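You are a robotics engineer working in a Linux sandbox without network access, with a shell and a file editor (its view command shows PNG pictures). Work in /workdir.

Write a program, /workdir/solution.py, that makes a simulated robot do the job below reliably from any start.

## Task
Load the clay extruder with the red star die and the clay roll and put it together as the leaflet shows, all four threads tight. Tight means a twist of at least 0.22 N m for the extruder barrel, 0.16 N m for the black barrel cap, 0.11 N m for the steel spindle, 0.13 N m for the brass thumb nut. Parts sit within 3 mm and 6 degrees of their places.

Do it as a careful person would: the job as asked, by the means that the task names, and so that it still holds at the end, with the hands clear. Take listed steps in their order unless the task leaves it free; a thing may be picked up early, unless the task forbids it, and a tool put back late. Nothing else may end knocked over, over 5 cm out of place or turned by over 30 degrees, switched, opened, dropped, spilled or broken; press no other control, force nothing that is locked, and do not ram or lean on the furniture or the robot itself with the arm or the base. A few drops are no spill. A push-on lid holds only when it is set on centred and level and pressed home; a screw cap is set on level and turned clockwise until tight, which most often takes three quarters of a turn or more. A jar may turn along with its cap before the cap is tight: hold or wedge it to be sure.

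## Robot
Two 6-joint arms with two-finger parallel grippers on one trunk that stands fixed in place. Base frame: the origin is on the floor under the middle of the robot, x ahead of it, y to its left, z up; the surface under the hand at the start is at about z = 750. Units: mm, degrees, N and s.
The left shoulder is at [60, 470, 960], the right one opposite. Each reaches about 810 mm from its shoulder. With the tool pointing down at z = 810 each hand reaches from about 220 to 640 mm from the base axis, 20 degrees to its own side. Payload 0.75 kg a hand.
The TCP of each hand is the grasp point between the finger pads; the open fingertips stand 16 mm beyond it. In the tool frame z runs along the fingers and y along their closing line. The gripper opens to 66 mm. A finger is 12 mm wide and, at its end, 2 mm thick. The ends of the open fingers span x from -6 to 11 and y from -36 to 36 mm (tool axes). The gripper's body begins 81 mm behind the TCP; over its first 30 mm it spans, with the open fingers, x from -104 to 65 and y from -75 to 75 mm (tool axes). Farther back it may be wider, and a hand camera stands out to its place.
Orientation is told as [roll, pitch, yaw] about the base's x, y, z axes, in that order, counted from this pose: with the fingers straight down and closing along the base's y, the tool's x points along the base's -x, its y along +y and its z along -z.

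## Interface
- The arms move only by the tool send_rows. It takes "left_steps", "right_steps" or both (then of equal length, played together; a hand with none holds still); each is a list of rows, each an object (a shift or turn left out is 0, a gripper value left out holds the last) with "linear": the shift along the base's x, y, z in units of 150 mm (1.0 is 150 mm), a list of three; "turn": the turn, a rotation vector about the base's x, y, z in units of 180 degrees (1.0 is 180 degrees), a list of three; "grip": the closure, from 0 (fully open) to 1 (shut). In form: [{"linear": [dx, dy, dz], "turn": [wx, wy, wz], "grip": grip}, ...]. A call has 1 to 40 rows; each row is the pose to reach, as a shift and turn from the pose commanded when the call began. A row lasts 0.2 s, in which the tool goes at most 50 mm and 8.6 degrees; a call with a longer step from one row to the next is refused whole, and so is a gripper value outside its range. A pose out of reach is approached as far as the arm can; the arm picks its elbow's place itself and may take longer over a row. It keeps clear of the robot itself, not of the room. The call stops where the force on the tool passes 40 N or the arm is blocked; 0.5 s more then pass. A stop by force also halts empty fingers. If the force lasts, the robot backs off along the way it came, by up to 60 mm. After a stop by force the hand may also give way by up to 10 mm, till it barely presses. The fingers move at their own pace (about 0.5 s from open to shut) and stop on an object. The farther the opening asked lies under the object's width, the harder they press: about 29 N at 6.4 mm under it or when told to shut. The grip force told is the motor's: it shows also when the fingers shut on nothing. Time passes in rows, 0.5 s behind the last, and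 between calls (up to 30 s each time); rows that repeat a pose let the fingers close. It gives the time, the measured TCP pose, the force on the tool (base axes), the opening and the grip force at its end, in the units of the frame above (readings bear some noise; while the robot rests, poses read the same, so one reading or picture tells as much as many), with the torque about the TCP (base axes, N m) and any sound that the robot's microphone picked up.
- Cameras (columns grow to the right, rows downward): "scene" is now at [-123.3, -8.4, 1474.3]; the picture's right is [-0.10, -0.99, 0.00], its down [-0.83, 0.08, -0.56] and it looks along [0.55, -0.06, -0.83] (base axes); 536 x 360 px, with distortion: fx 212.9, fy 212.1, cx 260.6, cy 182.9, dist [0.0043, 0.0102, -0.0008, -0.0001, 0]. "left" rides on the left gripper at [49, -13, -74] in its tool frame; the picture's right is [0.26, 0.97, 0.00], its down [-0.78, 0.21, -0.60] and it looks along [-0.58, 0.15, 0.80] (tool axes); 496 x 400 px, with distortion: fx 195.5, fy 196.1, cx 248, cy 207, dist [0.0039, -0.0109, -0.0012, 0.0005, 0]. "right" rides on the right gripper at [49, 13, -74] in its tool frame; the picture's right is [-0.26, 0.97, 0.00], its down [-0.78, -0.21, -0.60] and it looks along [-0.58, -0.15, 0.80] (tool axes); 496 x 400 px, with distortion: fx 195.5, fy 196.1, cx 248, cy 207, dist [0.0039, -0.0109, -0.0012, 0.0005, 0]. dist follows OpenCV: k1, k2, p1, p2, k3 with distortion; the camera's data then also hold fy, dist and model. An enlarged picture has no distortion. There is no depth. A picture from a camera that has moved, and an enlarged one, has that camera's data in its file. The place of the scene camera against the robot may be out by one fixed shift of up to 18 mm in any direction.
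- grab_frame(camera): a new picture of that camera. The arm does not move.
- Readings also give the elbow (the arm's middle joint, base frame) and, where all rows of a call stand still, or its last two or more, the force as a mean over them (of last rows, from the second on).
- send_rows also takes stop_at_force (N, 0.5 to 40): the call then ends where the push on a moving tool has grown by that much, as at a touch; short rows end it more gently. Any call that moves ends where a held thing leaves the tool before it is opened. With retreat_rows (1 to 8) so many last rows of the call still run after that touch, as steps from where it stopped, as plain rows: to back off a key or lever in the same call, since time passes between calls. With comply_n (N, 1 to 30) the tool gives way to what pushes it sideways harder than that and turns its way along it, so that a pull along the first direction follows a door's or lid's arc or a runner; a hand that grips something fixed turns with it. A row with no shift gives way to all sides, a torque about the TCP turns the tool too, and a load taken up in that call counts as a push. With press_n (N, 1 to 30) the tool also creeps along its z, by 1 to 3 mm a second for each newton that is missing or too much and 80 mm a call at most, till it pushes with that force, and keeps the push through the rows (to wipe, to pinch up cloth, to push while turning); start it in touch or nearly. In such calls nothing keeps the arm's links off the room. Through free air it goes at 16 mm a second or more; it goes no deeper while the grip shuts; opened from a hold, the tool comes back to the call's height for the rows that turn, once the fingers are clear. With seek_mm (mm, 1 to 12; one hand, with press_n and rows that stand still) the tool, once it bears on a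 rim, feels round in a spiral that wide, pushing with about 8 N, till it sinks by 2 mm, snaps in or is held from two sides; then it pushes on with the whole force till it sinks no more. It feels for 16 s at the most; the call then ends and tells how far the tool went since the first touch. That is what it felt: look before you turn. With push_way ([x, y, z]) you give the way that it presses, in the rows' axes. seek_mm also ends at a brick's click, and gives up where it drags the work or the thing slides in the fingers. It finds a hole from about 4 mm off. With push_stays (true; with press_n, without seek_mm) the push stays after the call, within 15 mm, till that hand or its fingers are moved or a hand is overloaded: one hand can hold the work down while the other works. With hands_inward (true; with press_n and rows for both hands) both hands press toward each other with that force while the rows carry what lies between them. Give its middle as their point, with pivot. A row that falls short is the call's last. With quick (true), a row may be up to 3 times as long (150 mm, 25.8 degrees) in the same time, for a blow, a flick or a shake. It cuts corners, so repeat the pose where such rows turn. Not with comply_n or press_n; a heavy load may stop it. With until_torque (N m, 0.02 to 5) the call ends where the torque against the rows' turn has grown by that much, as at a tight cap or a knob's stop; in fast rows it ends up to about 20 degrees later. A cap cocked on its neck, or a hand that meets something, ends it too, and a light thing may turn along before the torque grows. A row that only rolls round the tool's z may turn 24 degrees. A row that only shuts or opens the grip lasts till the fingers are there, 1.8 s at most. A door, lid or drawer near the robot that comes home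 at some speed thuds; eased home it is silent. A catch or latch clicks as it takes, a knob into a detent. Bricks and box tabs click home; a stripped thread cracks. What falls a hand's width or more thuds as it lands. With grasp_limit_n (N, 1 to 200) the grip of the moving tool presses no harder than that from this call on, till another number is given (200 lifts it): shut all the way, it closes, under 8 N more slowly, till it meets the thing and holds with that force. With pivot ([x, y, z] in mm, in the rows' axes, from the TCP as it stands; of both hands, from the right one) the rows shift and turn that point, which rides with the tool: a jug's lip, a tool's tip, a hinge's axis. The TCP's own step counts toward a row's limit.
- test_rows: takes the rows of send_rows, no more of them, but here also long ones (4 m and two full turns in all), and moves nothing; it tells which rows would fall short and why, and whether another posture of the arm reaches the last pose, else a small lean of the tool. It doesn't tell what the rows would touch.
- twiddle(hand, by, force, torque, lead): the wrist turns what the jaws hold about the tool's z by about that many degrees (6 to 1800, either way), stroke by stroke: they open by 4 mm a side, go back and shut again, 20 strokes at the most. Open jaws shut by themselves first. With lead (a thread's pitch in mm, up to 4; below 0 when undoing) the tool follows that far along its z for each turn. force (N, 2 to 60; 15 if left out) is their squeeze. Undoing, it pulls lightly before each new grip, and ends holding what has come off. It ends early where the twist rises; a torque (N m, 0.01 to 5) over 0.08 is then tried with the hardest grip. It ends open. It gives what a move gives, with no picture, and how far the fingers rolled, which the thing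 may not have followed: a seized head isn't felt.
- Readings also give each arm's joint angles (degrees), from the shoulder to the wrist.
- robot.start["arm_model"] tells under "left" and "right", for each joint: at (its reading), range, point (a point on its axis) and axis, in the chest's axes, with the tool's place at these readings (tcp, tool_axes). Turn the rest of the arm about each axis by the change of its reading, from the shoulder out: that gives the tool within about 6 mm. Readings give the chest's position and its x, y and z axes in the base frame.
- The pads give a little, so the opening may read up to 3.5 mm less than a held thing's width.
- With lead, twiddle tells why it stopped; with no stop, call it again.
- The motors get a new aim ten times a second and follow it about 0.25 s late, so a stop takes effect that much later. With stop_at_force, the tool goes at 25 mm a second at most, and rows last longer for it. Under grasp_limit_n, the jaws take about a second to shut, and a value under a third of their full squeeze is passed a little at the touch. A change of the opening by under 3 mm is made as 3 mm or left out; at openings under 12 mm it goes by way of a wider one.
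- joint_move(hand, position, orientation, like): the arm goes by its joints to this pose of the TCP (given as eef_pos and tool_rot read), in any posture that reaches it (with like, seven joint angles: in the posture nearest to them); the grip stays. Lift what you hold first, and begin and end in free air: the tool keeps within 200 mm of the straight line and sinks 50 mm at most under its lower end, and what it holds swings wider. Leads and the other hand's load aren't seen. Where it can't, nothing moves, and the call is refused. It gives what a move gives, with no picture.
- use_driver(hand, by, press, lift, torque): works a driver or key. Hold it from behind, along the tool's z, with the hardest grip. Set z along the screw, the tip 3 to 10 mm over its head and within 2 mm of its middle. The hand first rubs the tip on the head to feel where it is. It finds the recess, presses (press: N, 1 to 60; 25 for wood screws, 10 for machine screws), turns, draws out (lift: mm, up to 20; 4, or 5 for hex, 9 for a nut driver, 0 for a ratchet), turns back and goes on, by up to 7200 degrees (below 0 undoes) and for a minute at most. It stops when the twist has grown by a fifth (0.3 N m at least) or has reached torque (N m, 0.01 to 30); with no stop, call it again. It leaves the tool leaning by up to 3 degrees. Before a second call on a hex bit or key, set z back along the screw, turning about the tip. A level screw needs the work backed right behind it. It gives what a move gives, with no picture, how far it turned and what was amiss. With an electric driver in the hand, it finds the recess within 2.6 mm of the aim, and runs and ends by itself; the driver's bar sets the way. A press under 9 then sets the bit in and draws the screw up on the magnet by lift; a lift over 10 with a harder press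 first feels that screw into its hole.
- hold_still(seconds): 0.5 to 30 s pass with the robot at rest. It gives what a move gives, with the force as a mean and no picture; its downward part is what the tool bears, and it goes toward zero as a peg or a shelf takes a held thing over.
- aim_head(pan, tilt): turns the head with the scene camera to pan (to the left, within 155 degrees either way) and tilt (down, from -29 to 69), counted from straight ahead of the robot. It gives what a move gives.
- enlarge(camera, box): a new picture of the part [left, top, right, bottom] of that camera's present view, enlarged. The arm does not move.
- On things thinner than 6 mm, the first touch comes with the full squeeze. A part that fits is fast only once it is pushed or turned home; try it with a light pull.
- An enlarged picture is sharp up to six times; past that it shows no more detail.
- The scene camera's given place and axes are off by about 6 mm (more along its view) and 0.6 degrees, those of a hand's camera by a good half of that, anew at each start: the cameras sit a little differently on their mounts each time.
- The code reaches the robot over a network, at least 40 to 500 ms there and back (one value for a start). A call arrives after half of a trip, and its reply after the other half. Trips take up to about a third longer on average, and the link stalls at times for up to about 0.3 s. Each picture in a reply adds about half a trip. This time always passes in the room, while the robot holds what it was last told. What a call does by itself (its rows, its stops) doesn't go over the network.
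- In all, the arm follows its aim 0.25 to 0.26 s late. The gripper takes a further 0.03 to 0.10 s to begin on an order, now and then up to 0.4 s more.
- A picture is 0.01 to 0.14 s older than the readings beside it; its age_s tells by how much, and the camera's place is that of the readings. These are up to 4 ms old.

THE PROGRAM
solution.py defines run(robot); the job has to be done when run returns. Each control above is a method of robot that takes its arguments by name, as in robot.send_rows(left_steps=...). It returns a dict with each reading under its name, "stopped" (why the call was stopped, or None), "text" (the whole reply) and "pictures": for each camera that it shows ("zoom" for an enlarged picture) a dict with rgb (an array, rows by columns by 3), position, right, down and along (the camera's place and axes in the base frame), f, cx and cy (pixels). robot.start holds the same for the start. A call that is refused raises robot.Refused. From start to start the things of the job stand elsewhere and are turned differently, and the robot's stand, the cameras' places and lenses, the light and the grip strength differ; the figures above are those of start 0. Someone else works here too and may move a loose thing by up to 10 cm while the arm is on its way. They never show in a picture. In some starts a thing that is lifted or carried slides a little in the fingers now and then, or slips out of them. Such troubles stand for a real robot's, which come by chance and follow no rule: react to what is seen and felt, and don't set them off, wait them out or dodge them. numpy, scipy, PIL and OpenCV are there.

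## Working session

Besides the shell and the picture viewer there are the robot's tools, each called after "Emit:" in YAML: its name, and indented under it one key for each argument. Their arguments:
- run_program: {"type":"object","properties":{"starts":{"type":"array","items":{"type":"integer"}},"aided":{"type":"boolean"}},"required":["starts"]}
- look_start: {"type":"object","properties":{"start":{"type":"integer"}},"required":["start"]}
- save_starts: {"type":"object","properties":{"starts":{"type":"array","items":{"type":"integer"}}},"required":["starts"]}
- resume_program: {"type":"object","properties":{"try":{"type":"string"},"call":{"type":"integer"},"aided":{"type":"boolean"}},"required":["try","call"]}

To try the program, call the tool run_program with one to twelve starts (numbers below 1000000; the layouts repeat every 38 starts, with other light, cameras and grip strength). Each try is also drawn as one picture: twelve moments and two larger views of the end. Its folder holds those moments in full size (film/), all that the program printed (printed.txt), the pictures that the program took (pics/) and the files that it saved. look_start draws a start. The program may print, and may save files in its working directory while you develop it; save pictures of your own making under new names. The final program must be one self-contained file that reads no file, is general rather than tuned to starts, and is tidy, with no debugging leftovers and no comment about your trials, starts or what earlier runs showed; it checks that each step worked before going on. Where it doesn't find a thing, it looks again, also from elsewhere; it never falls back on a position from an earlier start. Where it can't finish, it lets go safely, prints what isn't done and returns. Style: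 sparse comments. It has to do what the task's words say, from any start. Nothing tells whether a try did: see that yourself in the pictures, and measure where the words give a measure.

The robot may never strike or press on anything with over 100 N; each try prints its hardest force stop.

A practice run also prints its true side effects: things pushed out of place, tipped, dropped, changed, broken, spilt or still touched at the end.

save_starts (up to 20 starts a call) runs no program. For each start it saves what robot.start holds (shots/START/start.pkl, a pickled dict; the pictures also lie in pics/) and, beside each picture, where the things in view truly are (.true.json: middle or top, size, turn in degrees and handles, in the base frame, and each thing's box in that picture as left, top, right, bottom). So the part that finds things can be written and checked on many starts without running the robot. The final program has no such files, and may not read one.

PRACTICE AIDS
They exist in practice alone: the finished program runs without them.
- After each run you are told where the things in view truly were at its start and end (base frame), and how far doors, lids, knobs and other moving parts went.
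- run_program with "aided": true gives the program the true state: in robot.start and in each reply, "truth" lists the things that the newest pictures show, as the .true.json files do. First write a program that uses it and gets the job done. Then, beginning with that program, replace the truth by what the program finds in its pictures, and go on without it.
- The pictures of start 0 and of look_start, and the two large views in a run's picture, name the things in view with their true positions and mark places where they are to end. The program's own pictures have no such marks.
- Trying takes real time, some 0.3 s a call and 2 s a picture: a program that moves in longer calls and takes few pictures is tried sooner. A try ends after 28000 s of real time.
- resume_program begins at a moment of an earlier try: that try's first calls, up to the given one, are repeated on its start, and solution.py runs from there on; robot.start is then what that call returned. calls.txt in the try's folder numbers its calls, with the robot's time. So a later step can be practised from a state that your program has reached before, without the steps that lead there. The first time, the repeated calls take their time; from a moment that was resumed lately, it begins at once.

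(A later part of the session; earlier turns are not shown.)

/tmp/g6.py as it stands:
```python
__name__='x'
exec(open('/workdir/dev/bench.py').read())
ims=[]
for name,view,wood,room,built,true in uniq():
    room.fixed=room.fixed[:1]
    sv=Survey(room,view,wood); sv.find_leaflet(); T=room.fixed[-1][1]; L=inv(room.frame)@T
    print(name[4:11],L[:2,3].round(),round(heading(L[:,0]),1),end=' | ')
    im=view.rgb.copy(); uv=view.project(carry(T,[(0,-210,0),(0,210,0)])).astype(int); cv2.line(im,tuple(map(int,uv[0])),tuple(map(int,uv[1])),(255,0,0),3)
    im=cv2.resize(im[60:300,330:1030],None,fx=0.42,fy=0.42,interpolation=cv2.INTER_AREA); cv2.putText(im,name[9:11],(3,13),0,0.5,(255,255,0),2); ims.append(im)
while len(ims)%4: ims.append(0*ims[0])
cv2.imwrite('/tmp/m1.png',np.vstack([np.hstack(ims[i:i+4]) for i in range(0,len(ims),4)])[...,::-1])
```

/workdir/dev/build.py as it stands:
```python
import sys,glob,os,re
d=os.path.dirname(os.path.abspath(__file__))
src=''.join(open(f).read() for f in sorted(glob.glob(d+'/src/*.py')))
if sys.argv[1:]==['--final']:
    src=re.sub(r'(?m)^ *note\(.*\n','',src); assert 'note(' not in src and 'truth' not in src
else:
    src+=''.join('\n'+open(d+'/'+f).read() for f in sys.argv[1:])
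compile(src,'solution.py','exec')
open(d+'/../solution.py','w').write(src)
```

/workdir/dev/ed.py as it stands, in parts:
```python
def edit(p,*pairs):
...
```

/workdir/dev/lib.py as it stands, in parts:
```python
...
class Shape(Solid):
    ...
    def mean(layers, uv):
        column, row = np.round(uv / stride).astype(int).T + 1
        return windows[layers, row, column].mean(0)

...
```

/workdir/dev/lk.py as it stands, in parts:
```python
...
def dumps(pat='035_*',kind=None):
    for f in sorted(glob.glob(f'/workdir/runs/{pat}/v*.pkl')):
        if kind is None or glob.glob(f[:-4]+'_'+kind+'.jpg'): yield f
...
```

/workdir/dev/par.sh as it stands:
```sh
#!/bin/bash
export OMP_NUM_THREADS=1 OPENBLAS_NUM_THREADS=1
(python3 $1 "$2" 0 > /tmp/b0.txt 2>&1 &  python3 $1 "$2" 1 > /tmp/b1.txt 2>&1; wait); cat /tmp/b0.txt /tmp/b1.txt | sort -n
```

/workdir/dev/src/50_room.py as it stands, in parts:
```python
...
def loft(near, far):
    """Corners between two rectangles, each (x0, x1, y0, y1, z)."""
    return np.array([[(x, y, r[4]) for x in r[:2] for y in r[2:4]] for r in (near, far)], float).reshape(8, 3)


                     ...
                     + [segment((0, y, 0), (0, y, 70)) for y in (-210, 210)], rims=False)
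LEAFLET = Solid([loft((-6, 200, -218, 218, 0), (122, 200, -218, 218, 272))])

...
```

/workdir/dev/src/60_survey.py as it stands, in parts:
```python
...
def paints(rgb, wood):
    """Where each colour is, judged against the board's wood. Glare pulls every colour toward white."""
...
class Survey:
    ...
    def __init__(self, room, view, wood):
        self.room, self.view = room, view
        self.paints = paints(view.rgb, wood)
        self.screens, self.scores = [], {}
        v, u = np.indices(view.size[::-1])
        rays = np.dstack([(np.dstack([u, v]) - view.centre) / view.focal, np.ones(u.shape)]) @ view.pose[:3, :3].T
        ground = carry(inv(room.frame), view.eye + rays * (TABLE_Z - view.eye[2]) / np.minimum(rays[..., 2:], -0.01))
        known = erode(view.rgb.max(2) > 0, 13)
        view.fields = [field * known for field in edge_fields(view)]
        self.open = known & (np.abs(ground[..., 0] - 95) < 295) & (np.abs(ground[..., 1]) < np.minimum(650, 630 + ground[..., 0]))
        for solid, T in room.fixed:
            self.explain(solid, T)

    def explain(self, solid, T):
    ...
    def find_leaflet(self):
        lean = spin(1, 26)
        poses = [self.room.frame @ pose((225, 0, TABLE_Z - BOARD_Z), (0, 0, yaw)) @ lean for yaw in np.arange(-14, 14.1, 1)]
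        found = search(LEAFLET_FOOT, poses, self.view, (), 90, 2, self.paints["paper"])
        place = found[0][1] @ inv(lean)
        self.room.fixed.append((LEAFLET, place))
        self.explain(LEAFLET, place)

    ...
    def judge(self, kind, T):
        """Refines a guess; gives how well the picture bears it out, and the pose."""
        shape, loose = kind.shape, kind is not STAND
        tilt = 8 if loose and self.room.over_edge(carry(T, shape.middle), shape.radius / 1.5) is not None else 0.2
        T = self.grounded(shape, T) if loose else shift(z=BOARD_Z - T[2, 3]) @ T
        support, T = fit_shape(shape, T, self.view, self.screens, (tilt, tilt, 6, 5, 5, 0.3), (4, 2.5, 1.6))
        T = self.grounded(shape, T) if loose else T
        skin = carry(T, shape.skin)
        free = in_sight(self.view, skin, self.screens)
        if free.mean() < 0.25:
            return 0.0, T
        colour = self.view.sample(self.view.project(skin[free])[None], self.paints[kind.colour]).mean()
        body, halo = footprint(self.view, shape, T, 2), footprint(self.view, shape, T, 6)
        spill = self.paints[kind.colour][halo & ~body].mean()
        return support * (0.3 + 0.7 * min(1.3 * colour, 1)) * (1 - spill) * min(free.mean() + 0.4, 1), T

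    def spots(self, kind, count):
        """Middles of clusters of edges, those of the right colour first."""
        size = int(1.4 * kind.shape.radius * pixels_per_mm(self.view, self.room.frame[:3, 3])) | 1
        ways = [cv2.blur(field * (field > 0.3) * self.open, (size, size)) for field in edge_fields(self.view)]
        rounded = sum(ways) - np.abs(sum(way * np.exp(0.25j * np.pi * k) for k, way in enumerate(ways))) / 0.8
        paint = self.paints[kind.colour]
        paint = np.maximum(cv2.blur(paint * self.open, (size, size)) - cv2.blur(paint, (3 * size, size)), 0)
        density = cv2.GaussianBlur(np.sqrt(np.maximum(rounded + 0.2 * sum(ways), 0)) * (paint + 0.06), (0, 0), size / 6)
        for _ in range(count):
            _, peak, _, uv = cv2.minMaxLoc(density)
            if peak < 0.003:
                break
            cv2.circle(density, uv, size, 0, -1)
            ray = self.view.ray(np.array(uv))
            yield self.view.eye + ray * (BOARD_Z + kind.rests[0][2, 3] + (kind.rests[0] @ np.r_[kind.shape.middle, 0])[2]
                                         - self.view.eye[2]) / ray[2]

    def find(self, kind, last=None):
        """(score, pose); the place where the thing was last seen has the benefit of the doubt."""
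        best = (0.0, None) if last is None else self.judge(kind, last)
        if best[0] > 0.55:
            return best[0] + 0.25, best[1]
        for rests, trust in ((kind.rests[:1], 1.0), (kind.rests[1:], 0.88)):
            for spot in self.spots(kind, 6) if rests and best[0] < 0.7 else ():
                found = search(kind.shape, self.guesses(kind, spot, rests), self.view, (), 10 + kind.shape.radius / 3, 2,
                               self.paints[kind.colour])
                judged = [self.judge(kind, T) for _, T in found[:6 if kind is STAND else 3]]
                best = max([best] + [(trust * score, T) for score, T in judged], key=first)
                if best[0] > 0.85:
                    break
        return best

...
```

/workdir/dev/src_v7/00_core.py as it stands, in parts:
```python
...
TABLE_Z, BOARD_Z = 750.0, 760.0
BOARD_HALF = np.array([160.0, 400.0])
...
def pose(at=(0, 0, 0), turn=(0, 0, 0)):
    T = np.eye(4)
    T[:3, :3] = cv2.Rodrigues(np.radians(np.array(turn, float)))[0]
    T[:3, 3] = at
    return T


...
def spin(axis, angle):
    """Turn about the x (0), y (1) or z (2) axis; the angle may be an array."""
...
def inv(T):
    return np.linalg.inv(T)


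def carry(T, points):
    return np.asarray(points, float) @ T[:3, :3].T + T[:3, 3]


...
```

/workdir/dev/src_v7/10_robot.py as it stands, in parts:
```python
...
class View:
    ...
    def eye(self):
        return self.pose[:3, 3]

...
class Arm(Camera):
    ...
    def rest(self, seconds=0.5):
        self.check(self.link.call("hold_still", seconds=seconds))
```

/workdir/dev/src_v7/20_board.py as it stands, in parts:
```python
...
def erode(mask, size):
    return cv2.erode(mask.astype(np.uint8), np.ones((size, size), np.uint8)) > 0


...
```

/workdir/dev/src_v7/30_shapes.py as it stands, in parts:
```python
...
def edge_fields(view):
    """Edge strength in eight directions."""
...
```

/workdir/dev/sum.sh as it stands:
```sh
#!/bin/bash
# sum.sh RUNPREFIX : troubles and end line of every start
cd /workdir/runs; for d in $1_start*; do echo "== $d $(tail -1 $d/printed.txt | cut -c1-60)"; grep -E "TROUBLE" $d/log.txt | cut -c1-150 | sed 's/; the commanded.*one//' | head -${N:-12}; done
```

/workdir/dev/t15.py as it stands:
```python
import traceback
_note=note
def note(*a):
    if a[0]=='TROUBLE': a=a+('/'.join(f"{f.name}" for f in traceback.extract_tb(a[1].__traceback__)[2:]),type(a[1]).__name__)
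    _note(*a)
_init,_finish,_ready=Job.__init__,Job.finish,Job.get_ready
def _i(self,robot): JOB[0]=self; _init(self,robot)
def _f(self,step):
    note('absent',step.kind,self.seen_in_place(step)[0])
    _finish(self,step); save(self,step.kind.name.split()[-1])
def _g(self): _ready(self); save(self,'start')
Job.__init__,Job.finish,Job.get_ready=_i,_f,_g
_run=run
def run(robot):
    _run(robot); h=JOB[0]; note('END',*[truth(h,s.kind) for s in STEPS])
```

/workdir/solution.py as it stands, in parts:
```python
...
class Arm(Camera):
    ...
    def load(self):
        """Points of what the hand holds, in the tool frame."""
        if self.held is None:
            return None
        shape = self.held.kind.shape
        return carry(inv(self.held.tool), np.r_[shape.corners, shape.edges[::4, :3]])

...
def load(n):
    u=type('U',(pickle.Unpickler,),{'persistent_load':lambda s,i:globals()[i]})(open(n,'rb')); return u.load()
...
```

View /tmp/m1.png

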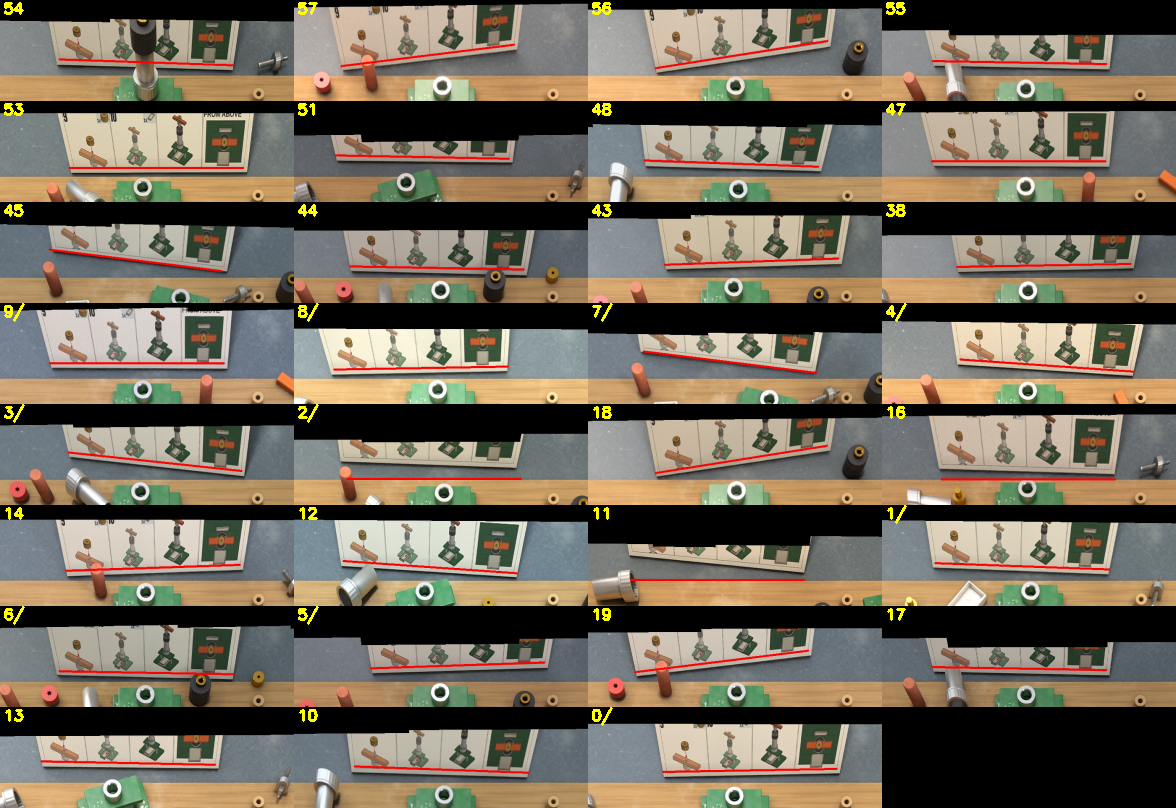

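```bash
cd /workdir/dev; python3 - <<'E'
from ed import edit
edit('50_room.py',("loft((-6, 200, -218, 218, 0), (122, 200, -218, 218, 272))","loft((-12, 200, -218, 218, 0), (118, 200, -218, 218, 272))"))
edit('60_survey.py',(("        v, u = np.indices","        for solid, T in room.fixed"),"""        v, u = np.indices(view.size[::-1])
        rays = np.dstack([(np.dstack([u, v]) - view.centre) / view.focal, np.ones(u.shape)]) @ view.pose[:3, :3].T
        ground = view.eye + rays * (TABLE_Z - view.eye[2]) / np.minimum(rays[..., 2:], -0.01)
        ahead, aside, _ = np.moveaxis(carry(inv(room.frame), ground), -1, 0)
        known = erode(view.rgb.max(2) > 0, 13)
        view.fields = [field * known for field in edge_fields(view)]
        self.open = known & (ahead > -200) & (ahead < 390) & (np.abs(aside) < np.minimum(650, 630 + ahead))
        self.behind_board = ahead > BOARD_HALF[0] + 20
"""),
("""        lean = spin(1, 26)
""","""        lean, view = spin(1, 26), copy.copy(self.view)
        view.fields = [field * self.behind_board for field in view.fields]
"""),
("poses, self.view, (), 90, 2","poses, view, (), 90, 2"),
("""        paint = self.paints[kind.colour]
        paint = np.maximum(cv2.blur(paint * self.open, (size, size)) - cv2.blur(paint, (3 * size, size)), 0)
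""","""        paint = self.paints[kind.colour]
        around = np.maximum(cv2.blur(paint, (3 * size, size)), cv2.blur(paint, (size, 3 * size)))
        paint = np.maximum(cv2.blur(paint * self.open, (size, size)) - around, 0)
"""),
("""            for spot in self.spots(kind, 6) if rests and best[0] < 0.7 else ():
""","""            for rank, spot in enumerate(self.spots(kind, 12) if rests and best[0] < 0.7 else ()):
"""),
("""                if best[0] > 0.85:
                    break
        return best""","""                if best[0] > (0.85 if rank < 5 else 0.55):
                    break
        return best"""))
E
python3 /tmp/g6.py; ./par.sh bench.py uniq
```

```text
start54 [203.   2.] -2.0 | start57 [219.  32.] 7.0 | start56 [221. -16.] 9.0 | start55 [201.  24.] -1.0 | start53 [191. -22.] 0.0 | start51 [217.  45.] -1.0 | start48 [201.   8.] -2.0 | start47 [207.  26.] 0.0 | start45 [211.  28.] -7.0 | start44 [191.  -0.] -1.0 | start43 [209. -39.] 2.0 | start38 [199. -36.] 1.0 | start9/ [207.  26.] 0.0 | start8/ [186.  47.] 1.0 | start7/ [209.  12.] -7.0 | start4/ [201. -43.] -4.0 | start3/ [213. -18.] -6.0 | start2/ [217.  34.] -2.0 | start18 [219. -16.] 9.0 | start16 [203.   2.] -2.0 | start14 [201. -14.] 2.0 | start12 [203.  26.] -4.0 | start11 [211.  51.] -6.0 | start1/ [205.  16.] -2.0 | start6/ [191.   2.] -1.0 | start5/ [209. -39.] 2.0 | start19 [219.  32.] 7.0 | start17 [201.  24.] -1.0 | start13 [217.  45.] -1.0 | start10 [201.  -2.] -2.0 | start0/ [199. -36.] 1.0 | 035_start0/s000 red0.98[4] 5s
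035_start10/s000 4s
035_start13/s000 4s
035_start17/s000 4s
035_start19/s000 5s
035_start5/s000 sli0.98[5] 4s
035_start6/s000 4s
036_start1/s000 6s
036_start11/s000 4s
036_start12/s000 5s
036_start14/s000 5s
036_start16/s000 nut0.71[338] pis0.81[343] 7s
036_start18/s000 sli0.67 5s
036_start2/s000 sli0.67 nut0.71[4] 4s
036_start3/s000 3s
036_start4/s000 5s
036_start7/s000 4s
036_start8/s000 7s
036_start9/s000 sli0.69 6s
037_start38/s000 4s
037_start43/s000 sli0.82[7] 3s
037_start44/s000 3s
037_start45/s000 sli0.65 3s
037_start47/s000 5s
037_start48/s000 4s
037_start51/s000 4s
037_start53/s000 sli0.69 4s
037_start55/s000 sli0.80[4] 4s
037_start56/s000 4s
037_start57/s000 6s
038_start54/s000 2s
```

```bash
cd /workdir/dev; python3 - <<'E'
from ed import edit
edit('60_survey.py',("""        return support * (0.3 + 0.7 * min(1.3 * colour, 1)) * (1 - spill) * min(free.mean() + 0.4, 1), T
""","""        support *= 1.0 if min(abs(T[2, 2] - rest[2, 2]) for rest in kind.rests) < 0.06 else 0.93
        return support * (0.3 + 0.7 * min(1.3 * colour, 1)) * (1 - spill) * min(free.mean() + 0.4, 1), T
"""))
E
grep -n "STOP" *.py | head; python3 bench.py 036_start16/s000; time Q=1 ./par.sh ksim.py "range(20)" | cut -c1-200
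```

```text
036_start16/s000 7s
         ~~~~~~~~^^^^^^
         ~~~~~~~~^^^^^^
    dry(s)
    dry(s)
    try: h.finish(step)
    try: h.finish(step)
    ~~~^^^
    ~~~^^^
  File "/workdir/dev/ksim.py", line 107, in <module>
  File "/workdir/dev/ksim.py", line 107, in <module>
  File "/workdir/dev/ksim.py", line 94, in dry
  File "/workdir/dev/ksim.py", line 94, in dry
  File "<string>", line 1931, in find_rails
  File "<string>", line 1931, in find_rails
  File "<string>", line 2044, in fetch
  File "<string>", line 2044, in fetch
  File "<string>", line 2235, in attempt
  File "<string>", line 2235, in attempt
  File "<string>", line 2241, in finish
  File "<string>", line 2241, in finish
  File "<string>", line 28, in retrying
  File "<string>", line 28, in retrying
AttributeError: 'FakeLook' object has no attribute 'view'
AttributeError: 'FakeLook' object has no attribute 'view'
Traceback (most recent call last):
Traceback (most recent call last):
real	0m16.461s
user	0m27.833s
sys	0m0.107s
```

```bash
cd /workdir/dev; grep -n "FakeLook" -A8 ksim.py | head -40; grep -n "^paints\|^hues\|=lambda" ksim.py | head
```

```text
34:class FakeLook:
35-    def __init__(s,kind,ok): s.kind,s.ok=kind,ok
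36-    def find(s,shape,guesses,*a): return (0.9 if s.ok and shape is s.kind.shape else 0.0),guesses[0]
37-    def fit(s,shape,T,*a): return 0.0,T
38-def _look(self,arm,kind,guesses,span,focus=None):
39-    lens=copy.copy(arm.lens); lens.pose=arm.camera_now(); T=guesses[0]
40-    e=kind.shape.outline(carry(inv(T),lens.eye))[:,:3]
41-    if focus is not None: e=e[((e>=focus.min(0))&(e<=focus.max(0))).all(1)]
42-    share=in_sight(lens,carry(T,e),self.screens(arm,[kind])).mean() if len(e) else 0
--
44:    return FakeLook(kind,share>0.1 and len(guesses)<20)
45-Hands.look=_look
46-Job.seen_in_place=lambda s,step:(float(step.kind in s.built),s.goal(step.kind,step.seat))
47-def _seek(self,kind): return 0.0,None
48-Hands.seek=_seek
49-def _survey(self,tiles=None):
50-    for a in self.arms: self.park(a)
51-    return type('S',(),{'find':lambda s,k:(0,None),'scores':{k:1 for k in self.room.places}})()
52-Hands.survey=_survey
12:Arm.told_joints=lambda s:s._q
15:Arm.rest=lambda s,seconds=0:None
16:Arm.strain=lambda s:np.zeros(6)
17:Arm.settle=lambda s,T,*a,**k:s.follow(s.line_path(T,s.joints,99))
46:Job.seen_in_place=lambda s,step:(float(step.kind in s.built),s.goal(step.kind,step.seat))
```

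```bash
cd /workdir/dev; sed -i 's/    def __init__(s,kind,ok): s.kind,s.ok=kind,ok/    def __init__(s,kind,ok): s.kind,s.ok,s.view,s.screens=kind,ok,None,[]/; s/^Hands.look=_look/Hands.look=_look; faces_back=lambda *a:False/' ksim.py; time Q=1 ./par.sh ksim.py "range(20)" | cut -c1-200
```

```text
0 (500,30,y-90) sw66 19s
1 (550,-20,y-90) sw61 13s
2 (500,-70,y-90) sw62 16s
3 (500,130,y-90) sw67 22s
4 (500,30,y-90) sw72 22s
5 (550,30,y-90) sw56 13s
6 (500,30,y-90) sw74 22s
7 (477,-37,y77) sw63 18s
8 (550,80,y-90) sw67 18s
9 (550,80,y-90) rol:r-60(9) <see roll 0.23@measure_hold15> sw61 31s
10 (500,-70,y-90) rol:l-60(7) <see roll 0.23@measure_hold15> sw69 22s
11 (442,-337,y-169) sw72 46s
12 (550,18,y-74) sw64 20s
13 (514,102,y-73) sw76 33s
14 (500,30,y-90) sw67 19s
15 (550,80,y-90) sw62 16s
16 (600,30,y-90) rol:l-60(7) <see roll 0.23@measure_hold15> sw71 22s
17 (500,80,y-90) sw69 19s
18 (550,-20,y-90) sw61 13s
19 (550,-20,y-90) sw58 13s
real	3m44.753s
user	6m52.671s
sys	0m0.237s
```

```bash
cd /workdir/dev; rm -f s0??.pkl v0??_survey.jpg; cp -r src src_v8; python3 build.py hooks.py dev.py t15.py; df -h /workdir | tail -1
```

```text
/dev/vda        252G   23G   60G  28% /
```

Emit:
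run_program:
  starts: [92,130,39,40,41,42,46,49,50,52,95,94]
  aided: true

```text
start 92: the program ran to its end; ended at 1874 s after 932 calls; force stops 0; side effects: none; picture: runs/039_start92/film.png
truly, at the start (base frame, mm): extruder stand middle [600.0, 30.0, 797.0], turned -90.0 degrees; red star die middle [366.0, 251.0, 760.0], turned 138.0 degrees; red clay roll middle [501.0, 336.0, 788.0], turned 102.0 degrees; brass piston middle [649.0, 194.0, 772.0], turned -16.0 degrees; orange handle bar middle [412.0, -206.0, 766.0], turned 163.0 degrees; white catch slide middle [460.0, 84.0, 768.0], turned -22.0 degrees; extruder barrel middle [610.0, 253.0, 783.0], turned -90.0 degrees; black barrel cap middle [514.0, -106.0, 780.0], turned -69.0 degrees; steel spindle middle [726.0, -267.0, 765.0], turned 105.0 degrees; brass thumb nut middle [368.0, -2.0, 762.0], turned -91.0 degrees; blue round die middle [445.0, 190.0, 769.0], turned -90.0 degrees; yellow square die middle [445.0, 340.0, 769.0], turned -90.0 degrees; extruder ware board middle [540.0, 30.0, 763.0], turned -90.0 degrees
truly, at the end (base frame, mm): extruder stand middle [604.0, 26.0, 797.0], turned -91.0 degrees; orange handle bar middle [604.0, 25.0, 979.0], turned 102.0 degrees; white catch slide middle [589.0, 24.0, 780.0], turned 89.0 degrees; extruder barrel middle [604.0, 26.0, 868.0], turned 96.0 degrees; black barrel cap middle [604.0, 26.0, 923.0], turned -34.0 degrees; steel spindle middle [604.0, 26.0, 960.0], turned -171.0 degrees; brass thumb nut middle [604.0, 26.0, 991.0], turned 4.0 degrees; yellow square die middle [447.0, 339.0, 769.0], turned -90.0 degrees; blue round die middle [447.0, 189.0, 769.0], turned -90.0 degrees
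The extruder is loaded and put together.

start 130: the program ran to its end; ended at 1718 s after 1086 calls; force stops 0; side effects: none; picture: runs/039_start130/film.png
truly, at the start (base frame, mm): extruder stand middle [600.0, 30.0, 797.0], turned -90.0 degrees; red star die middle [366.0, 251.0, 760.0], turned 138.0 degrees; red clay roll middle [501.0, 336.0, 788.0], turned 102.0 degrees; brass piston middle [649.0, 194.0, 772.0], turned -16.0 degrees; orange handle bar middle [412.0, -206.0, 766.0], turned 163.0 degrees; white catch slide middle [460.0, 84.0, 768.0], turned -22.0 degrees; extruder barrel middle [610.0, 253.0, 783.0], turned -90.0 degrees; black barrel cap middle [514.0, -106.0, 780.0], turned -69.0 degrees; steel spindle middle [726.0, -267.0, 765.0], turned 105.0 degrees; brass thumb nut middle [368.0, -2.0, 762.0], turned -91.0 degrees; blue round die middle [445.0, 190.0, 769.0], turned -90.0 degrees; yellow square die middle [445.0, 340.0, 769.0], turned -90.0 degrees; extruder ware board middle [540.0, 30.0, 763.0], turned -90.0 degrees
truly, at the end (base frame, mm): extruder stand middle [604.0, 27.0, 797.0], turned -90.0 degrees; orange handle bar middle [604.0, 27.0, 979.0], turned 3.0 degrees; white catch slide middle [589.0, 26.0, 780.0], turned 90.0 degrees; extruder barrel middle [604.0, 27.0, 868.0], turned 99.0 degrees; black barrel cap middle [604.0, 27.0, 923.0], turned -50.0 degrees; steel spindle middle [604.0, 27.0, 960.0], turned -179.0 degrees; brass thumb nut middle [604.0, 27.0, 991.0], turned 26.0 degrees; yellow square die middle [446.0, 339.0, 769.0], turned -90.0 degrees; blue round die middle [446.0, 189.0, 769.0], turned -90.0 degrees
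The extruder is loaded and put together.

start 39: the program ran to its end; ended at 1371 s after 835 calls; force stops 0; side effects: none; picture: runs/039_start39/film.png
truly, at the start (base frame, mm): extruder stand middle [550.0, -20.0, 797.0], turned -90.0 degrees; red star die middle [319.0, 232.0, 760.0], turned 125.0 degrees; red clay roll middle [408.0, 84.0, 788.0], turned -77.0 degrees; brass piston middle [580.0, 257.0, 772.0], turned 107.0 degrees; orange handle bar middle [521.0, -329.0, 766.0], turned -85.0 degrees; white catch slide middle [576.0, 136.0, 768.0], turned 50.0 degrees; extruder barrel middle [470.0, 309.0, 783.0], turned -14.0 degrees; black barrel cap middle [499.0, -164.0, 780.0], turned 7.0 degrees; steel spindle middle [604.0, -314.0, 775.0], turned 105.0 degrees; brass thumb nut middle [336.0, -131.0, 766.0], turned 54.0 degrees; blue round die middle [395.0, 140.0, 769.0], turned -90.0 degrees; extruder ware board middle [490.0, -20.0, 763.0], turned -90.0 degrees; yellow square die middle [395.0, 290.0, 769.0], turned -90.0 degrees
truly, at the end (base frame, mm): extruder stand middle [553.0, -19.0, 797.0], turned -90.0 degrees; red clay roll middle [554.0, -20.0, 872.0], turned -50.0 degrees; brass piston middle [554.0, -19.0, 912.0], turned 149.0 degrees; orange handle bar middle [554.0, -19.0, 979.0], turned 4.0 degrees; white catch slide middle [539.0, -21.0, 780.0], turned 90.0 degrees; extruder barrel middle [553.0, -19.0, 868.0], turned 109.0 degrees; black barrel cap middle [553.0, -19.0, 923.0], turned -72.0 degrees; brass thumb nut middle [553.0, -19.0, 991.0], turned 175.0 degrees; yellow square die middle [396.0, 290.0, 769.0], turned -90.0 degrees; blue round die middle [396.0, 140.0, 769.0], turned -90.0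 degrees
The extruder is loaded and put together.

start 40: the program ran to its end; ended at 1381 s after 848 calls; force stops 0; side effects: none; picture: runs/039_start40/film.png
truly, at the start (base frame, mm): extruder stand middle [500.0, -70.0, 797.0], turned -90.0 degrees; red star die middle [494.0, 162.0, 769.0], turned 93.0 degrees; red clay roll middle [562.0, 145.0, 788.0], turned 16.0 degrees; brass piston middle [417.0, 236.0, 772.0], turned 147.0 degrees; orange handle bar middle [411.0, -317.0, 766.0], turned -142.0 degrees; white catch slide middle [345.0, -70.0, 768.0], turned 0.0 degrees; extruder barrel middle [484.0, 59.0, 783.0], turned -123.0 degrees; black barrel cap middle [508.0, -387.0, 780.0], turned 10.0 degrees; steel spindle middle [289.0, -181.0, 775.0], turned 139.0 degrees; brass thumb nut middle [270.0, -10.0, 762.0], turned 107.0 degrees; blue round die middle [345.0, 90.0, 769.0], turned -90.0 degrees; yellow square die middle [345.0, 240.0, 769.0], turned -90.0 degrees; extruder ware board middle [440.0, -70.0, 763.0], turned -90.0 degrees; extruder leaflet middle [736.0, -43.0, 883.0], turned -92.0 degrees
truly, at the end (base frame, mm): extruder stand middle [500.0, -70.0, 797.0], turned -91.0 degrees; red star die middle [500.0, -70.0, 835.0], turned 165.0 degrees; red clay roll middle [500.0, -70.0, 872.0], turned -62.0 degrees; brass piston middle [500.0, -69.0, 912.0], turned 9.0 degrees; orange handle bar middle [500.0, -69.0, 979.0], turned 31.0 degrees; white catch slide middle [485.0, -68.0, 780.0], turned -91.0 degrees; extruder barrel middle [500.0, -70.0, 868.0], turned 49.0 degrees; black barrel cap middle [500.0, -70.0, 923.0], turned 34.0 degrees; steel spindle middle [500.0, -70.0, 960.0], turned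 -151.0 degrees; brass thumb nut middle [500.0, -70.0, 991.0], turned -33.0 degrees; yellow square die middle [345.0, 240.0, 769.0], turned -90.0 degrees
The extruder is loaded and put together.

start 41: the program ran to its end; ended at 1255 s after 867 calls; force stops 0; side effects: none; picture: runs/039_start41/film.png
truly, at the start (base frame, mm): extruder stand middle [500.0, 130.0, 797.0], turned -90.0 degrees; red star die middle [559.0, 427.0, 769.0], turned -148.0 degrees; red clay roll middle [554.0, 364.0, 788.0], turned -116.0 degrees; brass piston middle [356.0, 366.0, 772.0], turned -43.0 degrees; orange handle bar middle [491.0, -115.0, 766.0], turned -93.0 degrees; white catch slide middle [361.0, 194.0, 768.0], turned 153.0 degrees; extruder barrel middle [537.0, 256.0, 783.0], turned -128.0 degrees; black barrel cap middle [284.0, 39.0, 780.0], turned -122.0 degrees; steel spindle middle [424.0, -179.0, 775.0], turned 121.0 degrees; brass thumb nut middle [461.0, 5.0, 766.0], turned 81.0 degrees; extruder ware board middle [440.0, 130.0, 763.0], turned -90.0 degrees; yellow square die middle [345.0, 440.0, 769.0], turned -90.0 degrees; blue round die middle [345.0, 290.0, 769.0], turned -90.0 degrees
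truly, at the end (base frame, mm): extruder stand middle [500.0, 130.0, 797.0], turned -90.0 degrees; orange handle bar middle [500.0, 130.0, 979.0], turned -27.0 degrees; white catch slide middle [486.0, 129.0, 780.0], turned 90.0 degrees; extruder barrel middle [500.0, 130.0, 868.0], turned 130.0 degrees; black barrel cap middle [500.0, 130.0, 923.0], turned -107.0 degrees; steel spindle middle [500.0, 130.0, 960.0], turned -120.0 degrees; brass thumb nut middle [500.0, 130.0, 991.0], turned 79.0 degrees; yellow square die middle [345.0, 440.0, 769.0], turned -90.0 degrees; blue round die middle [345.0, 290.0, 769.0], turned -90.0 degrees
The extruder is loaded and put together.

start 42: the program ran to its end; ended at 1303 s after 852 calls; force stops 0; side effects: none; picture: runs/039_start42/film.png
truly, at the start (base frame, mm): extruder stand middle [500.0, 30.0, 797.0], turned -90.0 degrees; red star die middle [522.0, 343.0, 769.0], turned -101.0 degrees; red clay roll middle [541.0, 254.0, 788.0], turned 113.0 degrees; brass piston middle [269.0, 240.0, 767.0], turned -92.0 degrees; orange handle bar middle [511.0, -202.0, 766.0], turned -155.0 degrees; white catch slide middle [310.0, 50.0, 768.0], turned 141.0 degrees; extruder barrel middle [449.0, 281.0, 783.0], turned -31.0 degrees; black barrel cap middle [496.0, -323.0, 780.0], turned 31.0 degrees; steel spindle middle [484.0, -83.0, 775.0], turned -37.0 degrees; brass thumb nut middle [389.0, -60.0, 766.0], turned -93.0 degrees; blue round die middle [345.0, 190.0, 769.0], turned -90.0 degrees; yellow square die middle [345.0, 340.0, 769.0], turned -90.0 degrees; extruder ware board middle [440.0, 30.0, 763.0], turned -90.0 degrees; extruder leaflet middle [721.0, -14.0, 883.0],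 turned -94.0 degrees
truly, at the end (base frame, mm): extruder stand middle [502.0, 28.0, 797.0], turned -91.0 degrees; orange handle bar middle [502.0, 28.0, 979.0], turned -27.0 degrees; white catch slide middle [487.0, 27.0, 780.0], turned -91.0 degrees; extruder barrel middle [502.0, 28.0, 868.0], turned 142.0 degrees; black barrel cap middle [502.0, 28.0, 923.0], turned -44.0 degrees; steel spindle middle [502.0, 28.0, 960.0], turned -121.0 degrees; brass thumb nut middle [502.0, 28.0, 991.0], turned -79.0 degrees; yellow square die middle [346.0, 339.0, 769.0], turned -90.0 degrees; blue round die middle [346.0, 189.0, 769.0], turned -90.0 degrees
The extruder is loaded and put together.

start 46: the program ran to its end; ended at 1378 s after 897 calls; force stops 0; side effects: none; picture: runs/039_start46/film.png
truly, at the start (base frame, mm): extruder stand middle [550.0, 80.0, 797.0], turned -90.0 degrees; red star die middle [482.0, 272.0, 769.0], turned 27.0 degrees; red clay roll middle [473.0, 375.0, 788.0], turned -66.0 degrees; brass piston middle [553.0, 249.0, 772.0], turned -123.0 degrees; orange handle bar middle [475.0, -254.0, 766.0], turned -146.0 degrees; white catch slide middle [456.0, -133.0, 768.0], turned -78.0 degrees; extruder barrel middle [552.0, 416.0, 783.0], turned 71.0 degrees; black barrel cap middle [317.0, -186.0, 777.0], turned 119.0 degrees; steel spindle middle [556.0, -48.0, 775.0], turned 46.0 degrees; brass thumb nut middle [320.0, -94.0, 762.0], turned -53.0 degrees; blue round die middle [395.0, 240.0, 769.0], turned -90.0 degrees; yellow square die middle [395.0, 390.0, 769.0], turned -90.0 degrees; extruder ware board middle [490.0, 80.0, 763.0], turned -90.0 degrees
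truly, at the end (base frame, mm): extruder stand middle [552.0, 79.0, 797.0], turned -90.0 degrees; orange handle bar middle [552.0, 79.0, 979.0], turned -28.0 degrees; white catch slide middle [537.0, 78.0, 780.0], turned 90.0 degrees; extruder barrel middle [552.0, 79.0, 868.0], turned 44.0 degrees; black barrel cap middle [552.0, 79.0, 923.0], turned 168.0 degrees; steel spindle middle [552.0, 79.0, 960.0], turned -122.0 degrees; brass thumb nut middle [552.0, 79.0, 991.0], turned 51.0 degrees; yellow square die middle [396.0, 390.0, 769.0], turned -90.0 degrees; blue round die middle [396.0, 240.0, 769.0], turned -90.0 degrees
The extruder is loaded and put together.

start 49: the program ran to its end; ended at 1384 s after 863 calls; force stops 0; side effects: none; picture: runs/039_start49/film.png
truly, at the start (base frame, mm): extruder stand middle [442.0, -337.0, 797.0], turned -169.0 degrees; red star die middle [458.0, 114.0, 769.0], turned 125.0 degrees; red clay roll middle [274.0, -90.0, 788.0], turned 94.0 degrees; brass piston middle [405.0, 185.0, 772.0], turned -35.0 degrees; orange handle bar middle [312.0, -177.0, 766.0], turned -77.0 degrees; white catch slide middle [344.0, 45.0, 768.0], turned -152.0 degrees; extruder barrel middle [545.0, 257.0, 783.0], turned 90.0 degrees; black barrel cap middle [485.0, -217.0, 780.0], turned -106.0 degrees; steel spindle middle [375.0, -151.0, 775.0], turned 139.0 degrees; brass thumb nut middle [376.0, -222.0, 766.0], turned -6.0 degrees; extruder ware board middle [428.0, -21.0, 763.0], turned -89.0 degrees; blue round die middle [331.0, 138.0, 769.0], turned -89.0 degrees; yellow square die middle [330.0, 288.0, 769.0], turned -89.0 degrees; extruder leaflet middle [727.0, 17.0, 883.0], turned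 -95.0 degrees
truly, at the end (base frame, mm): extruder stand middle [442.0, -337.0, 797.0], turned -169.0 degrees; red star die middle [441.0, -337.0, 835.0], turned -49.0 degrees; red clay roll middle [442.0, -337.0, 872.0], turned 57.0 degrees; brass piston middle [442.0, -337.0, 912.0], turned 18.0 degrees; orange handle bar middle [442.0, -337.0, 979.0], turned -145.0 degrees; white catch slide middle [440.0, -322.0, 780.0], turned 11.0 degrees; extruder barrel middle [442.0, -337.0, 868.0], turned -133.0 degrees; black barrel cap middle [442.0, -337.0, 923.0], turned -120.0 degrees; steel spindle middle [442.0, -337.0, 960.0], turned -143.0 degrees; brass thumb nut middle [442.0, -337.0, 991.0], turned -31.0 degrees; yellow square die middle [330.0, 288.0, 769.0], turned -89.0 degrees; blue round die middle [331.0, 138.0, 769.0], turned -89.0 degrees
The extruder is loaded and put together.

start 50: the program ran to its end; ended at 1438 s after 851 calls; force stops 0; side effects: none; picture: runs/039_start50/film.png
truly, at the start (base frame, mm): extruder stand middle [550.0, 18.0, 797.0], turned -74.0 degrees; red star die middle [522.0, 334.0, 769.0], turned -33.0 degrees; red clay roll middle [334.0, 74.0, 788.0], turned 44.0 degrees; brass piston middle [493.0, 211.0, 772.0], turned 170.0 degrees; orange handle bar middle [340.0, -146.0, 766.0], turned 117.0 degrees; white catch slide middle [411.0, 12.0, 768.0], turned -14.0 degrees; extruder barrel middle [610.0, 171.0, 783.0], turned -39.0 degrees; black barrel cap middle [581.0, -376.0, 780.0], turned -138.0 degrees; steel spindle middle [503.0, -240.0, 775.0], turned 65.0 degrees; brass thumb nut middle [585.0, -130.0, 766.0], turned -31.0 degrees; blue round die middle [395.0, 140.0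, 769.0], turned -90.0 degrees; extruder ware board middle [490.0, -20.0, 763.0], turned -90.0 degrees; yellow square die middle [395.0, 290.0, 769.0], turned -90.0 degrees; extruder leaflet middle [772.0, 3.0, 883.0], turned -94.0 degrees
truly, at the end (base frame, mm): extruder stand middle [555.0, 21.0, 797.0], turned -77.0 degrees; orange handle bar middle [555.0, 21.0, 979.0], turned 149.0 degrees; white catch slide middle [541.0, 19.0, 780.0], turned -77.0 degrees; extruder barrel middle [555.0, 21.0, 868.0], turned 102.0 degrees; black barrel cap middle [555.0, 21.0, 923.0], turned 169.0 degrees; steel spindle middle [555.0, 21.0, 960.0], turned -126.0 degrees; brass thumb nut middle [555.0, 21.0, 991.0], turned 34.0 degrees; yellow square die middle [396.0, 290.0, 769.0], turned -90.0 degrees; blue round die middle [396.0, 140.0, 769.0], turned -90.0 degrees
The extruder is loaded and put together.

start 52: the program ran to its end; ended at 1163 s after 821 calls; force stops 0; side effects: none; picture: runs/039_start52/film.png
truly, at the start (base frame, mm): extruder stand middle [500.0, 30.0, 797.0], turned -90.0 degrees; red star die middle [410.0, 172.0, 769.0], turned 11.0 degrees; red clay roll middle [569.0, 139.0, 788.0], turned -88.0 degrees; brass piston middle [471.0, 329.0, 772.0], turned 40.0 degrees; orange handle bar middle [311.0, -108.0, 766.0], turned 25.0 degrees; white catch slide middle [294.0, 18.0, 768.0], turned 14.0 degrees; extruder barrel middle [410.0, 264.0, 783.0], turned -9.0 degrees; black barrel cap middle [374.0, -246.0, 780.0], turned 31.0 degrees; steel spindle middle [577.0, -310.0, 775.0], turned 32.0 degrees; brass thumb nut middle [399.0, -164.0, 766.0], turned -70.0 degrees; blue round die middle [345.0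, 190.0, 769.0], turned -90.0 degrees; extruder ware board middle [440.0, 30.0, 763.0], turned -90.0 degrees; yellow square die middle [345.0, 340.0, 769.0], turned -90.0 degrees; extruder leaflet middle [719.0, 15.0, 883.0], turned -88.0 degrees
truly, at the end (base frame, mm): extruder stand middle [500.0, 30.0, 797.0], turned -91.0 degrees; orange handle bar middle [500.0, 30.0, 979.0], turned 122.0 degrees; white catch slide middle [486.0, 32.0, 780.0], turned -91.0 degrees; extruder barrel middle [500.0, 30.0, 868.0], turned 96.0 degrees; black barrel cap middle [500.0, 30.0, 923.0], turned -100.0 degrees; steel spindle middle [500.0, 30.0, 960.0], turned -145.0 degrees; brass thumb nut middle [500.0, 30.0, 991.0], turned -167.0 degrees; yellow square die middle [346.0, 340.0, 769.0], turned -90.0 degrees; blue round die middle [346.0, 190.0, 769.0], turned -90.0 degrees
The extruder is loaded and put together.

start 95: the program ran to its end; ended at 1701 s after 888 calls; force stops 0; side effects: none; picture: runs/039_start95/film.png
truly, at the start (base frame, mm): extruder stand middle [550.0, -20.0, 797.0], turned -90.0 degrees; red star die middle [621.0, 258.0, 769.0], turned -106.0 degrees; red clay roll middle [624.0, 144.0, 788.0], turned -63.0 degrees; brass piston middle [311.0, 122.0, 762.0], turned 169.0 degrees; orange handle bar middle [500.0, -336.0, 766.0], turned 130.0 degrees; white catch slide middle [370.0, -15.0, 768.0], turned 118.0 degrees; extruder barrel middle [463.0, 298.0, 783.0], turned 13.0 degrees; black barrel cap middle [525.0, -179.0, 780.0], turned 92.0 degrees; steel spindle middle [309.0, -254.0, 765.0], turned -103.0 degrees; brass thumb nut middle [450.0, -141.0, 766.0], turned -19.0 degrees; extruder ware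 board middle [490.0, -20.0, 763.0], turned -90.0 degrees; blue round die middle [395.0, 140.0, 769.0], turned -90.0 degrees; yellow square die middle [395.0, 290.0, 769.0], turned -90.0 degrees
truly, at the end (base frame, mm): extruder stand middle [550.0, -24.0, 797.0], turned -91.0 degrees; red star die middle [550.0, -24.0, 835.0], turned -65.0 degrees; red clay roll middle [551.0, -23.0, 872.0], turned -77.0 degrees; orange handle bar middle [550.0, -23.0, 979.0], turned 55.0 degrees; white catch slide middle [536.0, -22.0, 780.0], turned 89.0 degrees; extruder barrel middle [550.0, -24.0, 868.0], turned 108.0 degrees; black barrel cap middle [550.0, -24.0, 923.0], turned 7.0 degrees; steel spindle middle [550.0, -24.0, 960.0], turned -125.0 degrees; brass thumb nut middle [550.0, -24.0, 991.0], turned -92.0 degrees; yellow square die middle [395.0, 290.0, 769.0], turned -90.0 degrees; blue round die middle [395.0, 140.0, 769.0], turned -90.0 degrees
The extruder is loaded and put together.

start 94: the program ran to its end; ended at 1440 s after 823 calls; force stops 0; side effects: none; picture: runs/039_start94/film.png
truly, at the start (base frame, mm): extruder stand middle [550.0, -20.0, 797.0], turned -90.0 degrees; red star die middle [453.0, 166.0, 769.0], turned -61.0 degrees; red clay roll middle [492.0, 323.0, 788.0], turned -90.0 degrees; brass piston middle [509.0, 265.0, 772.0], turned -100.0 degrees; orange handle bar middle [441.0, -226.0, 766.0], turned -35.0 degrees; white catch slide middle [402.0, -102.0, 768.0], turned -13.0 degrees; extruder barrel middle [402.0, 37.0, 783.0], turned 78.0 degrees; black barrel cap middle [683.0, -302.0, 770.0], turned -156.0 degrees; steel spindle middle [344.0, -282.0, 775.0], turned -4.0 degrees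; brass thumb nut middle [453.0, -318.0, 766.0], turned -12.0 degrees; blue round die middle [395.0, 140.0, 769.0], turned -90.0 degrees; yellow square die middle [395.0, 290.0, 769.0], turned -90.0 degrees; extruder ware board middle [490.0, -20.0, 763.0], turned -90.0 degrees
truly, at the end (base frame, mm): extruder stand middle [550.0, -19.0, 797.0], turned -91.0 degrees; red star die middle [550.0, -20.0, 835.0], turned 26.0 degrees; red clay roll middle [550.0, -18.0, 872.0], turned 130.0 degrees; brass piston middle [550.0, -19.0, 912.0], turned -29.0 degrees; orange handle bar middle [550.0, -20.0, 979.0], turned -3.0 degrees; white catch slide middle [536.0, -17.0, 780.0], turned -91.0 degrees; extruder barrel middle [550.0, -19.0, 868.0], turned 103.0 degrees; black barrel cap middle [550.0, -19.0, 923.0], turned -96.0 degrees; steel spindle middle [550.0, -19.0, 960.0], turned -92.0 degrees; brass thumb nut middle [550.0, -19.0, 991.0], turned 17.0 degrees; yellow square die middle [395.0, 291.0, 769.0], turned -90.0 degrees; blue round die middle [395.0, 141.0, 769.0], turned -90.0 degrees
The extruder is loaded and put together.
```

```bash
cd /workdir/dev; ./sum.sh 039; grep -h "END" ../runs/039_start*/log.txt | head -14 | cut -c1-260
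```

```text
== 039_start130 The extruder is loaded and put together.
731|1125 TROUBLE the handle bar cannot be put in place as it is held put_in/bring/placing Trouble
== 039_start39 The extruder is loaded and put together.
== 039_start40 The extruder is loaded and put together.
756|1270 TROUBLE the fingers missed the catch slide fetch/pick Trouble
== 039_start41 The extruder is loaded and put together.
== 039_start42 The extruder is loaded and put together.
== 039_start46 The extruder is loaded and put together.
== 039_start49 The extruder is loaded and put together.
== 039_start50 The extruder is loaded and put together.
== 039_start52 The extruder is loaded and put together.
== 039_start92 The extruder is loaded and put together.
== 039_start94 The extruder is loaded and put together.
== 039_start95 The extruder is loaded and put together.
382|570 TROUBLE the barrel cap is not where it was fetch/pick/sight Trouble
1086|1712 END T(0,-1) z66-84 yaw-85 tilt0 T(0,0) z62-155 yaw99 tilt0 T(0,0) z84-140 yaw39 tilt0 T(-1,0) z140-164 yaw-70 tilt0 T(0,0) z143-183 yaw-50 tilt0 T(0,0) z165-236 yaw-179 tilt0 T(0,0) z213-225 yaw3 tilt0 T(0,0) z225-238 yaw26 tilt0 T(-15,-1) z12-28 yaw
835|1363 END unseen T(0,0) z62-155 yaw109 tilt0 T(1,-1) z84-140 yaw-50 tilt0 T(1,0) z140-164 yaw149 tilt0 T(0,0) z143-183 yaw-72 tilt0 T(0,0) z165-236 yaw-177 tilt0 T(1,0) z213-225 yaw4 tilt0 T(0,0) z225-238 yaw175 tilt0 T(-14,-2) z12-28 yaw90 tilt0
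848|1371 END T(0,0) z66-84 yaw165 tilt0 T(0,0) z62-155 yaw49 tilt0 T(0,0) z84-140 yaw-62 tilt0 T(0,1) z140-164 yaw9 tilt0 T(0,0) z143-183 yaw34 tilt0 T(0,0) z165-236 yaw-151 tilt0 T(0,1) z213-225 yaw31 tilt0 T(0,0) z225-238 yaw-33 tilt0 T(-15,2) z12-28 yaw-91 
867|1250 END unseen T(0,0) z62-155 yaw130 tilt0 unseen unseen T(0,0) z143-183 yaw-107 tilt0 T(0,0) z165-236 yaw-120 tilt0 T(0,0) z213-225 yaw-27 tilt0 T(0,0) z225-238 yaw79 tilt0 T(-14,-1) z12-28 yaw90 tilt0
852|1296 END unseen T(0,0) z62-155 yaw142 tilt0 unseen unseen T(0,0) z143-183 yaw-44 tilt0 T(0,0) z165-236 yaw-121 tilt0 T(0,0) z213-225 yaw-27 tilt0 T(0,0) z225-238 yaw-79 tilt0 T(-15,-1) z12-28 yaw-91 tilt0
897|1370 END unseen T(0,0) z62-155 yaw44 tilt0 unseen unseen T(0,0) z143-183 yaw168 tilt0 T(0,0) z165-236 yaw-122 tilt0 T(0,0) z213-225 yaw-28 tilt0 T(0,0) z225-238 yaw51 tilt0 T(-15,-1) z12-28 yaw90 tilt0
863|1376 END T(-1,0) z66-84 yaw-49 tilt0 T(0,0) z62-155 yaw-133 tilt0 T(0,0) z84-140 yaw57 tilt0 T(0,0) z140-164 yaw18 tilt0 T(0,0) z143-183 yaw-120 tilt0 T(0,0) z165-236 yaw-143 tilt0 T(0,0) z213-225 yaw-145 tilt0 T(0,0) z225-238 yaw-31 tilt0 T(-2,15) z12-28 
851|1429 END unseen T(0,0) z62-155 yaw102 tilt0 unseen unseen T(0,0) z143-183 yaw169 tilt0 T(0,0) z165-236 yaw-126 tilt0 T(0,0) z213-225 yaw149 tilt0 T(0,0) z225-238 yaw34 tilt0 T(-14,-2) z12-28 yaw-77 tilt0
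821|1159 END unseen T(0,0) z62-155 yaw96 tilt0 T(1,1) z84-140 yaw-106 tilt0 unseen T(0,0) z143-183 yaw-100 tilt0 T(0,0) z165-236 yaw-145 tilt0 T(0,0) z213-225 yaw122 tilt0 T(0,0) z225-238 yaw-167 tilt0 T(-14,2) z12-28 yaw-91 tilt0
932|1858 END T(0,-1) z66-84 yaw-83 tilt0 T(0,0) z62-155 yaw96 tilt0 unseen T(0,-1) z140-164 yaw-75 tilt0 T(0,0) z143-183 yaw-34 tilt0 T(0,0) z165-236 yaw-171 tilt0 T(0,-1) z213-225 yaw102 tilt0 T(0,0) z225-238 yaw4 tilt0 T(-15,-2) z12-28 yaw89 tilt0
823|1429 END T(0,-1) z66-84 yaw26 tilt0 T(0,0) z62-155 yaw103 tilt0 T(0,1) z84-140 yaw130 tilt0 T(0,0) z140-164 yaw-29 tilt0 T(0,0) z143-183 yaw-96 tilt0 T(0,0) z165-236 yaw-92 tilt0 T(0,-1) z213-225 yaw-3 tilt0 T(0,0) z225-238 yaw17 tilt0 T(-14,2) z12-28 yaw-
888|1689 END T(0,0) z66-84 yaw-65 tilt0 T(0,0) z62-155 yaw108 tilt0 T(1,1) z84-140 yaw-77 tilt0 unseen T(0,0) z143-183 yaw7 tilt0 T(0,0) z165-236 yaw-125 tilt0 T(0,1) z213-225 yaw55 tilt0 T(0,0) z225-238 yaw-92 tilt0 T(-14,2) z12-28 yaw89 tilt0
```

```bash
cd /workdir/dev; python3 build.py --final; wc ../solution.py; awk 'length>120{n++} END{print n}' ../solution.py; python3 -m pyflakes ../solution.py 2>&1 | head; ls ../start0/pics; python3 - <<'E'
import json,glob
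for f in glob.glob('/workdir/shots/0/pics/*scene*.true.json'):
    T=json.load(open(f)); T=T if isinstance(T,list) else T['things']
    for t in T:
        if any(w in t['name'] for w in ('slide','stand','nut')): print(json.dumps(t)[:600])
E
```

```text
  2236  13590 111377 ../solution.py
34
python3.13: No module named pyflakes
000_left.json
000_left.png
000_right.json
000_right.png
000_scene.json
000_scene.png
{"name": "extruder stand", "centre": [500.0, 30.0, 797.0], "size": [160.0, 120.0, 74.0], "yaw": -90.0, "tilt": 0, "foot_top_z": [760.0, 834.0], "box": [219, 143, 257, 171]}
{"name": "white catch slide", "centre": [351.0, -46.0, 768.0], "size": [54.0, 110.0, 16.0], "yaw": -105.0, "tilt": 0, "foot_top_z": [760.0, 776.0], "box": [249, 172, 267, 198]}
{"name": "brass thumb nut", "centre": [478.0, -207.0, 766.0], "size": [27.0, 27.0, 13.0], "yaw": -12.0, "tilt": 0, "foot_top_z": [760.0, 773.0], "box": [288, 154, 295, 160]}
```

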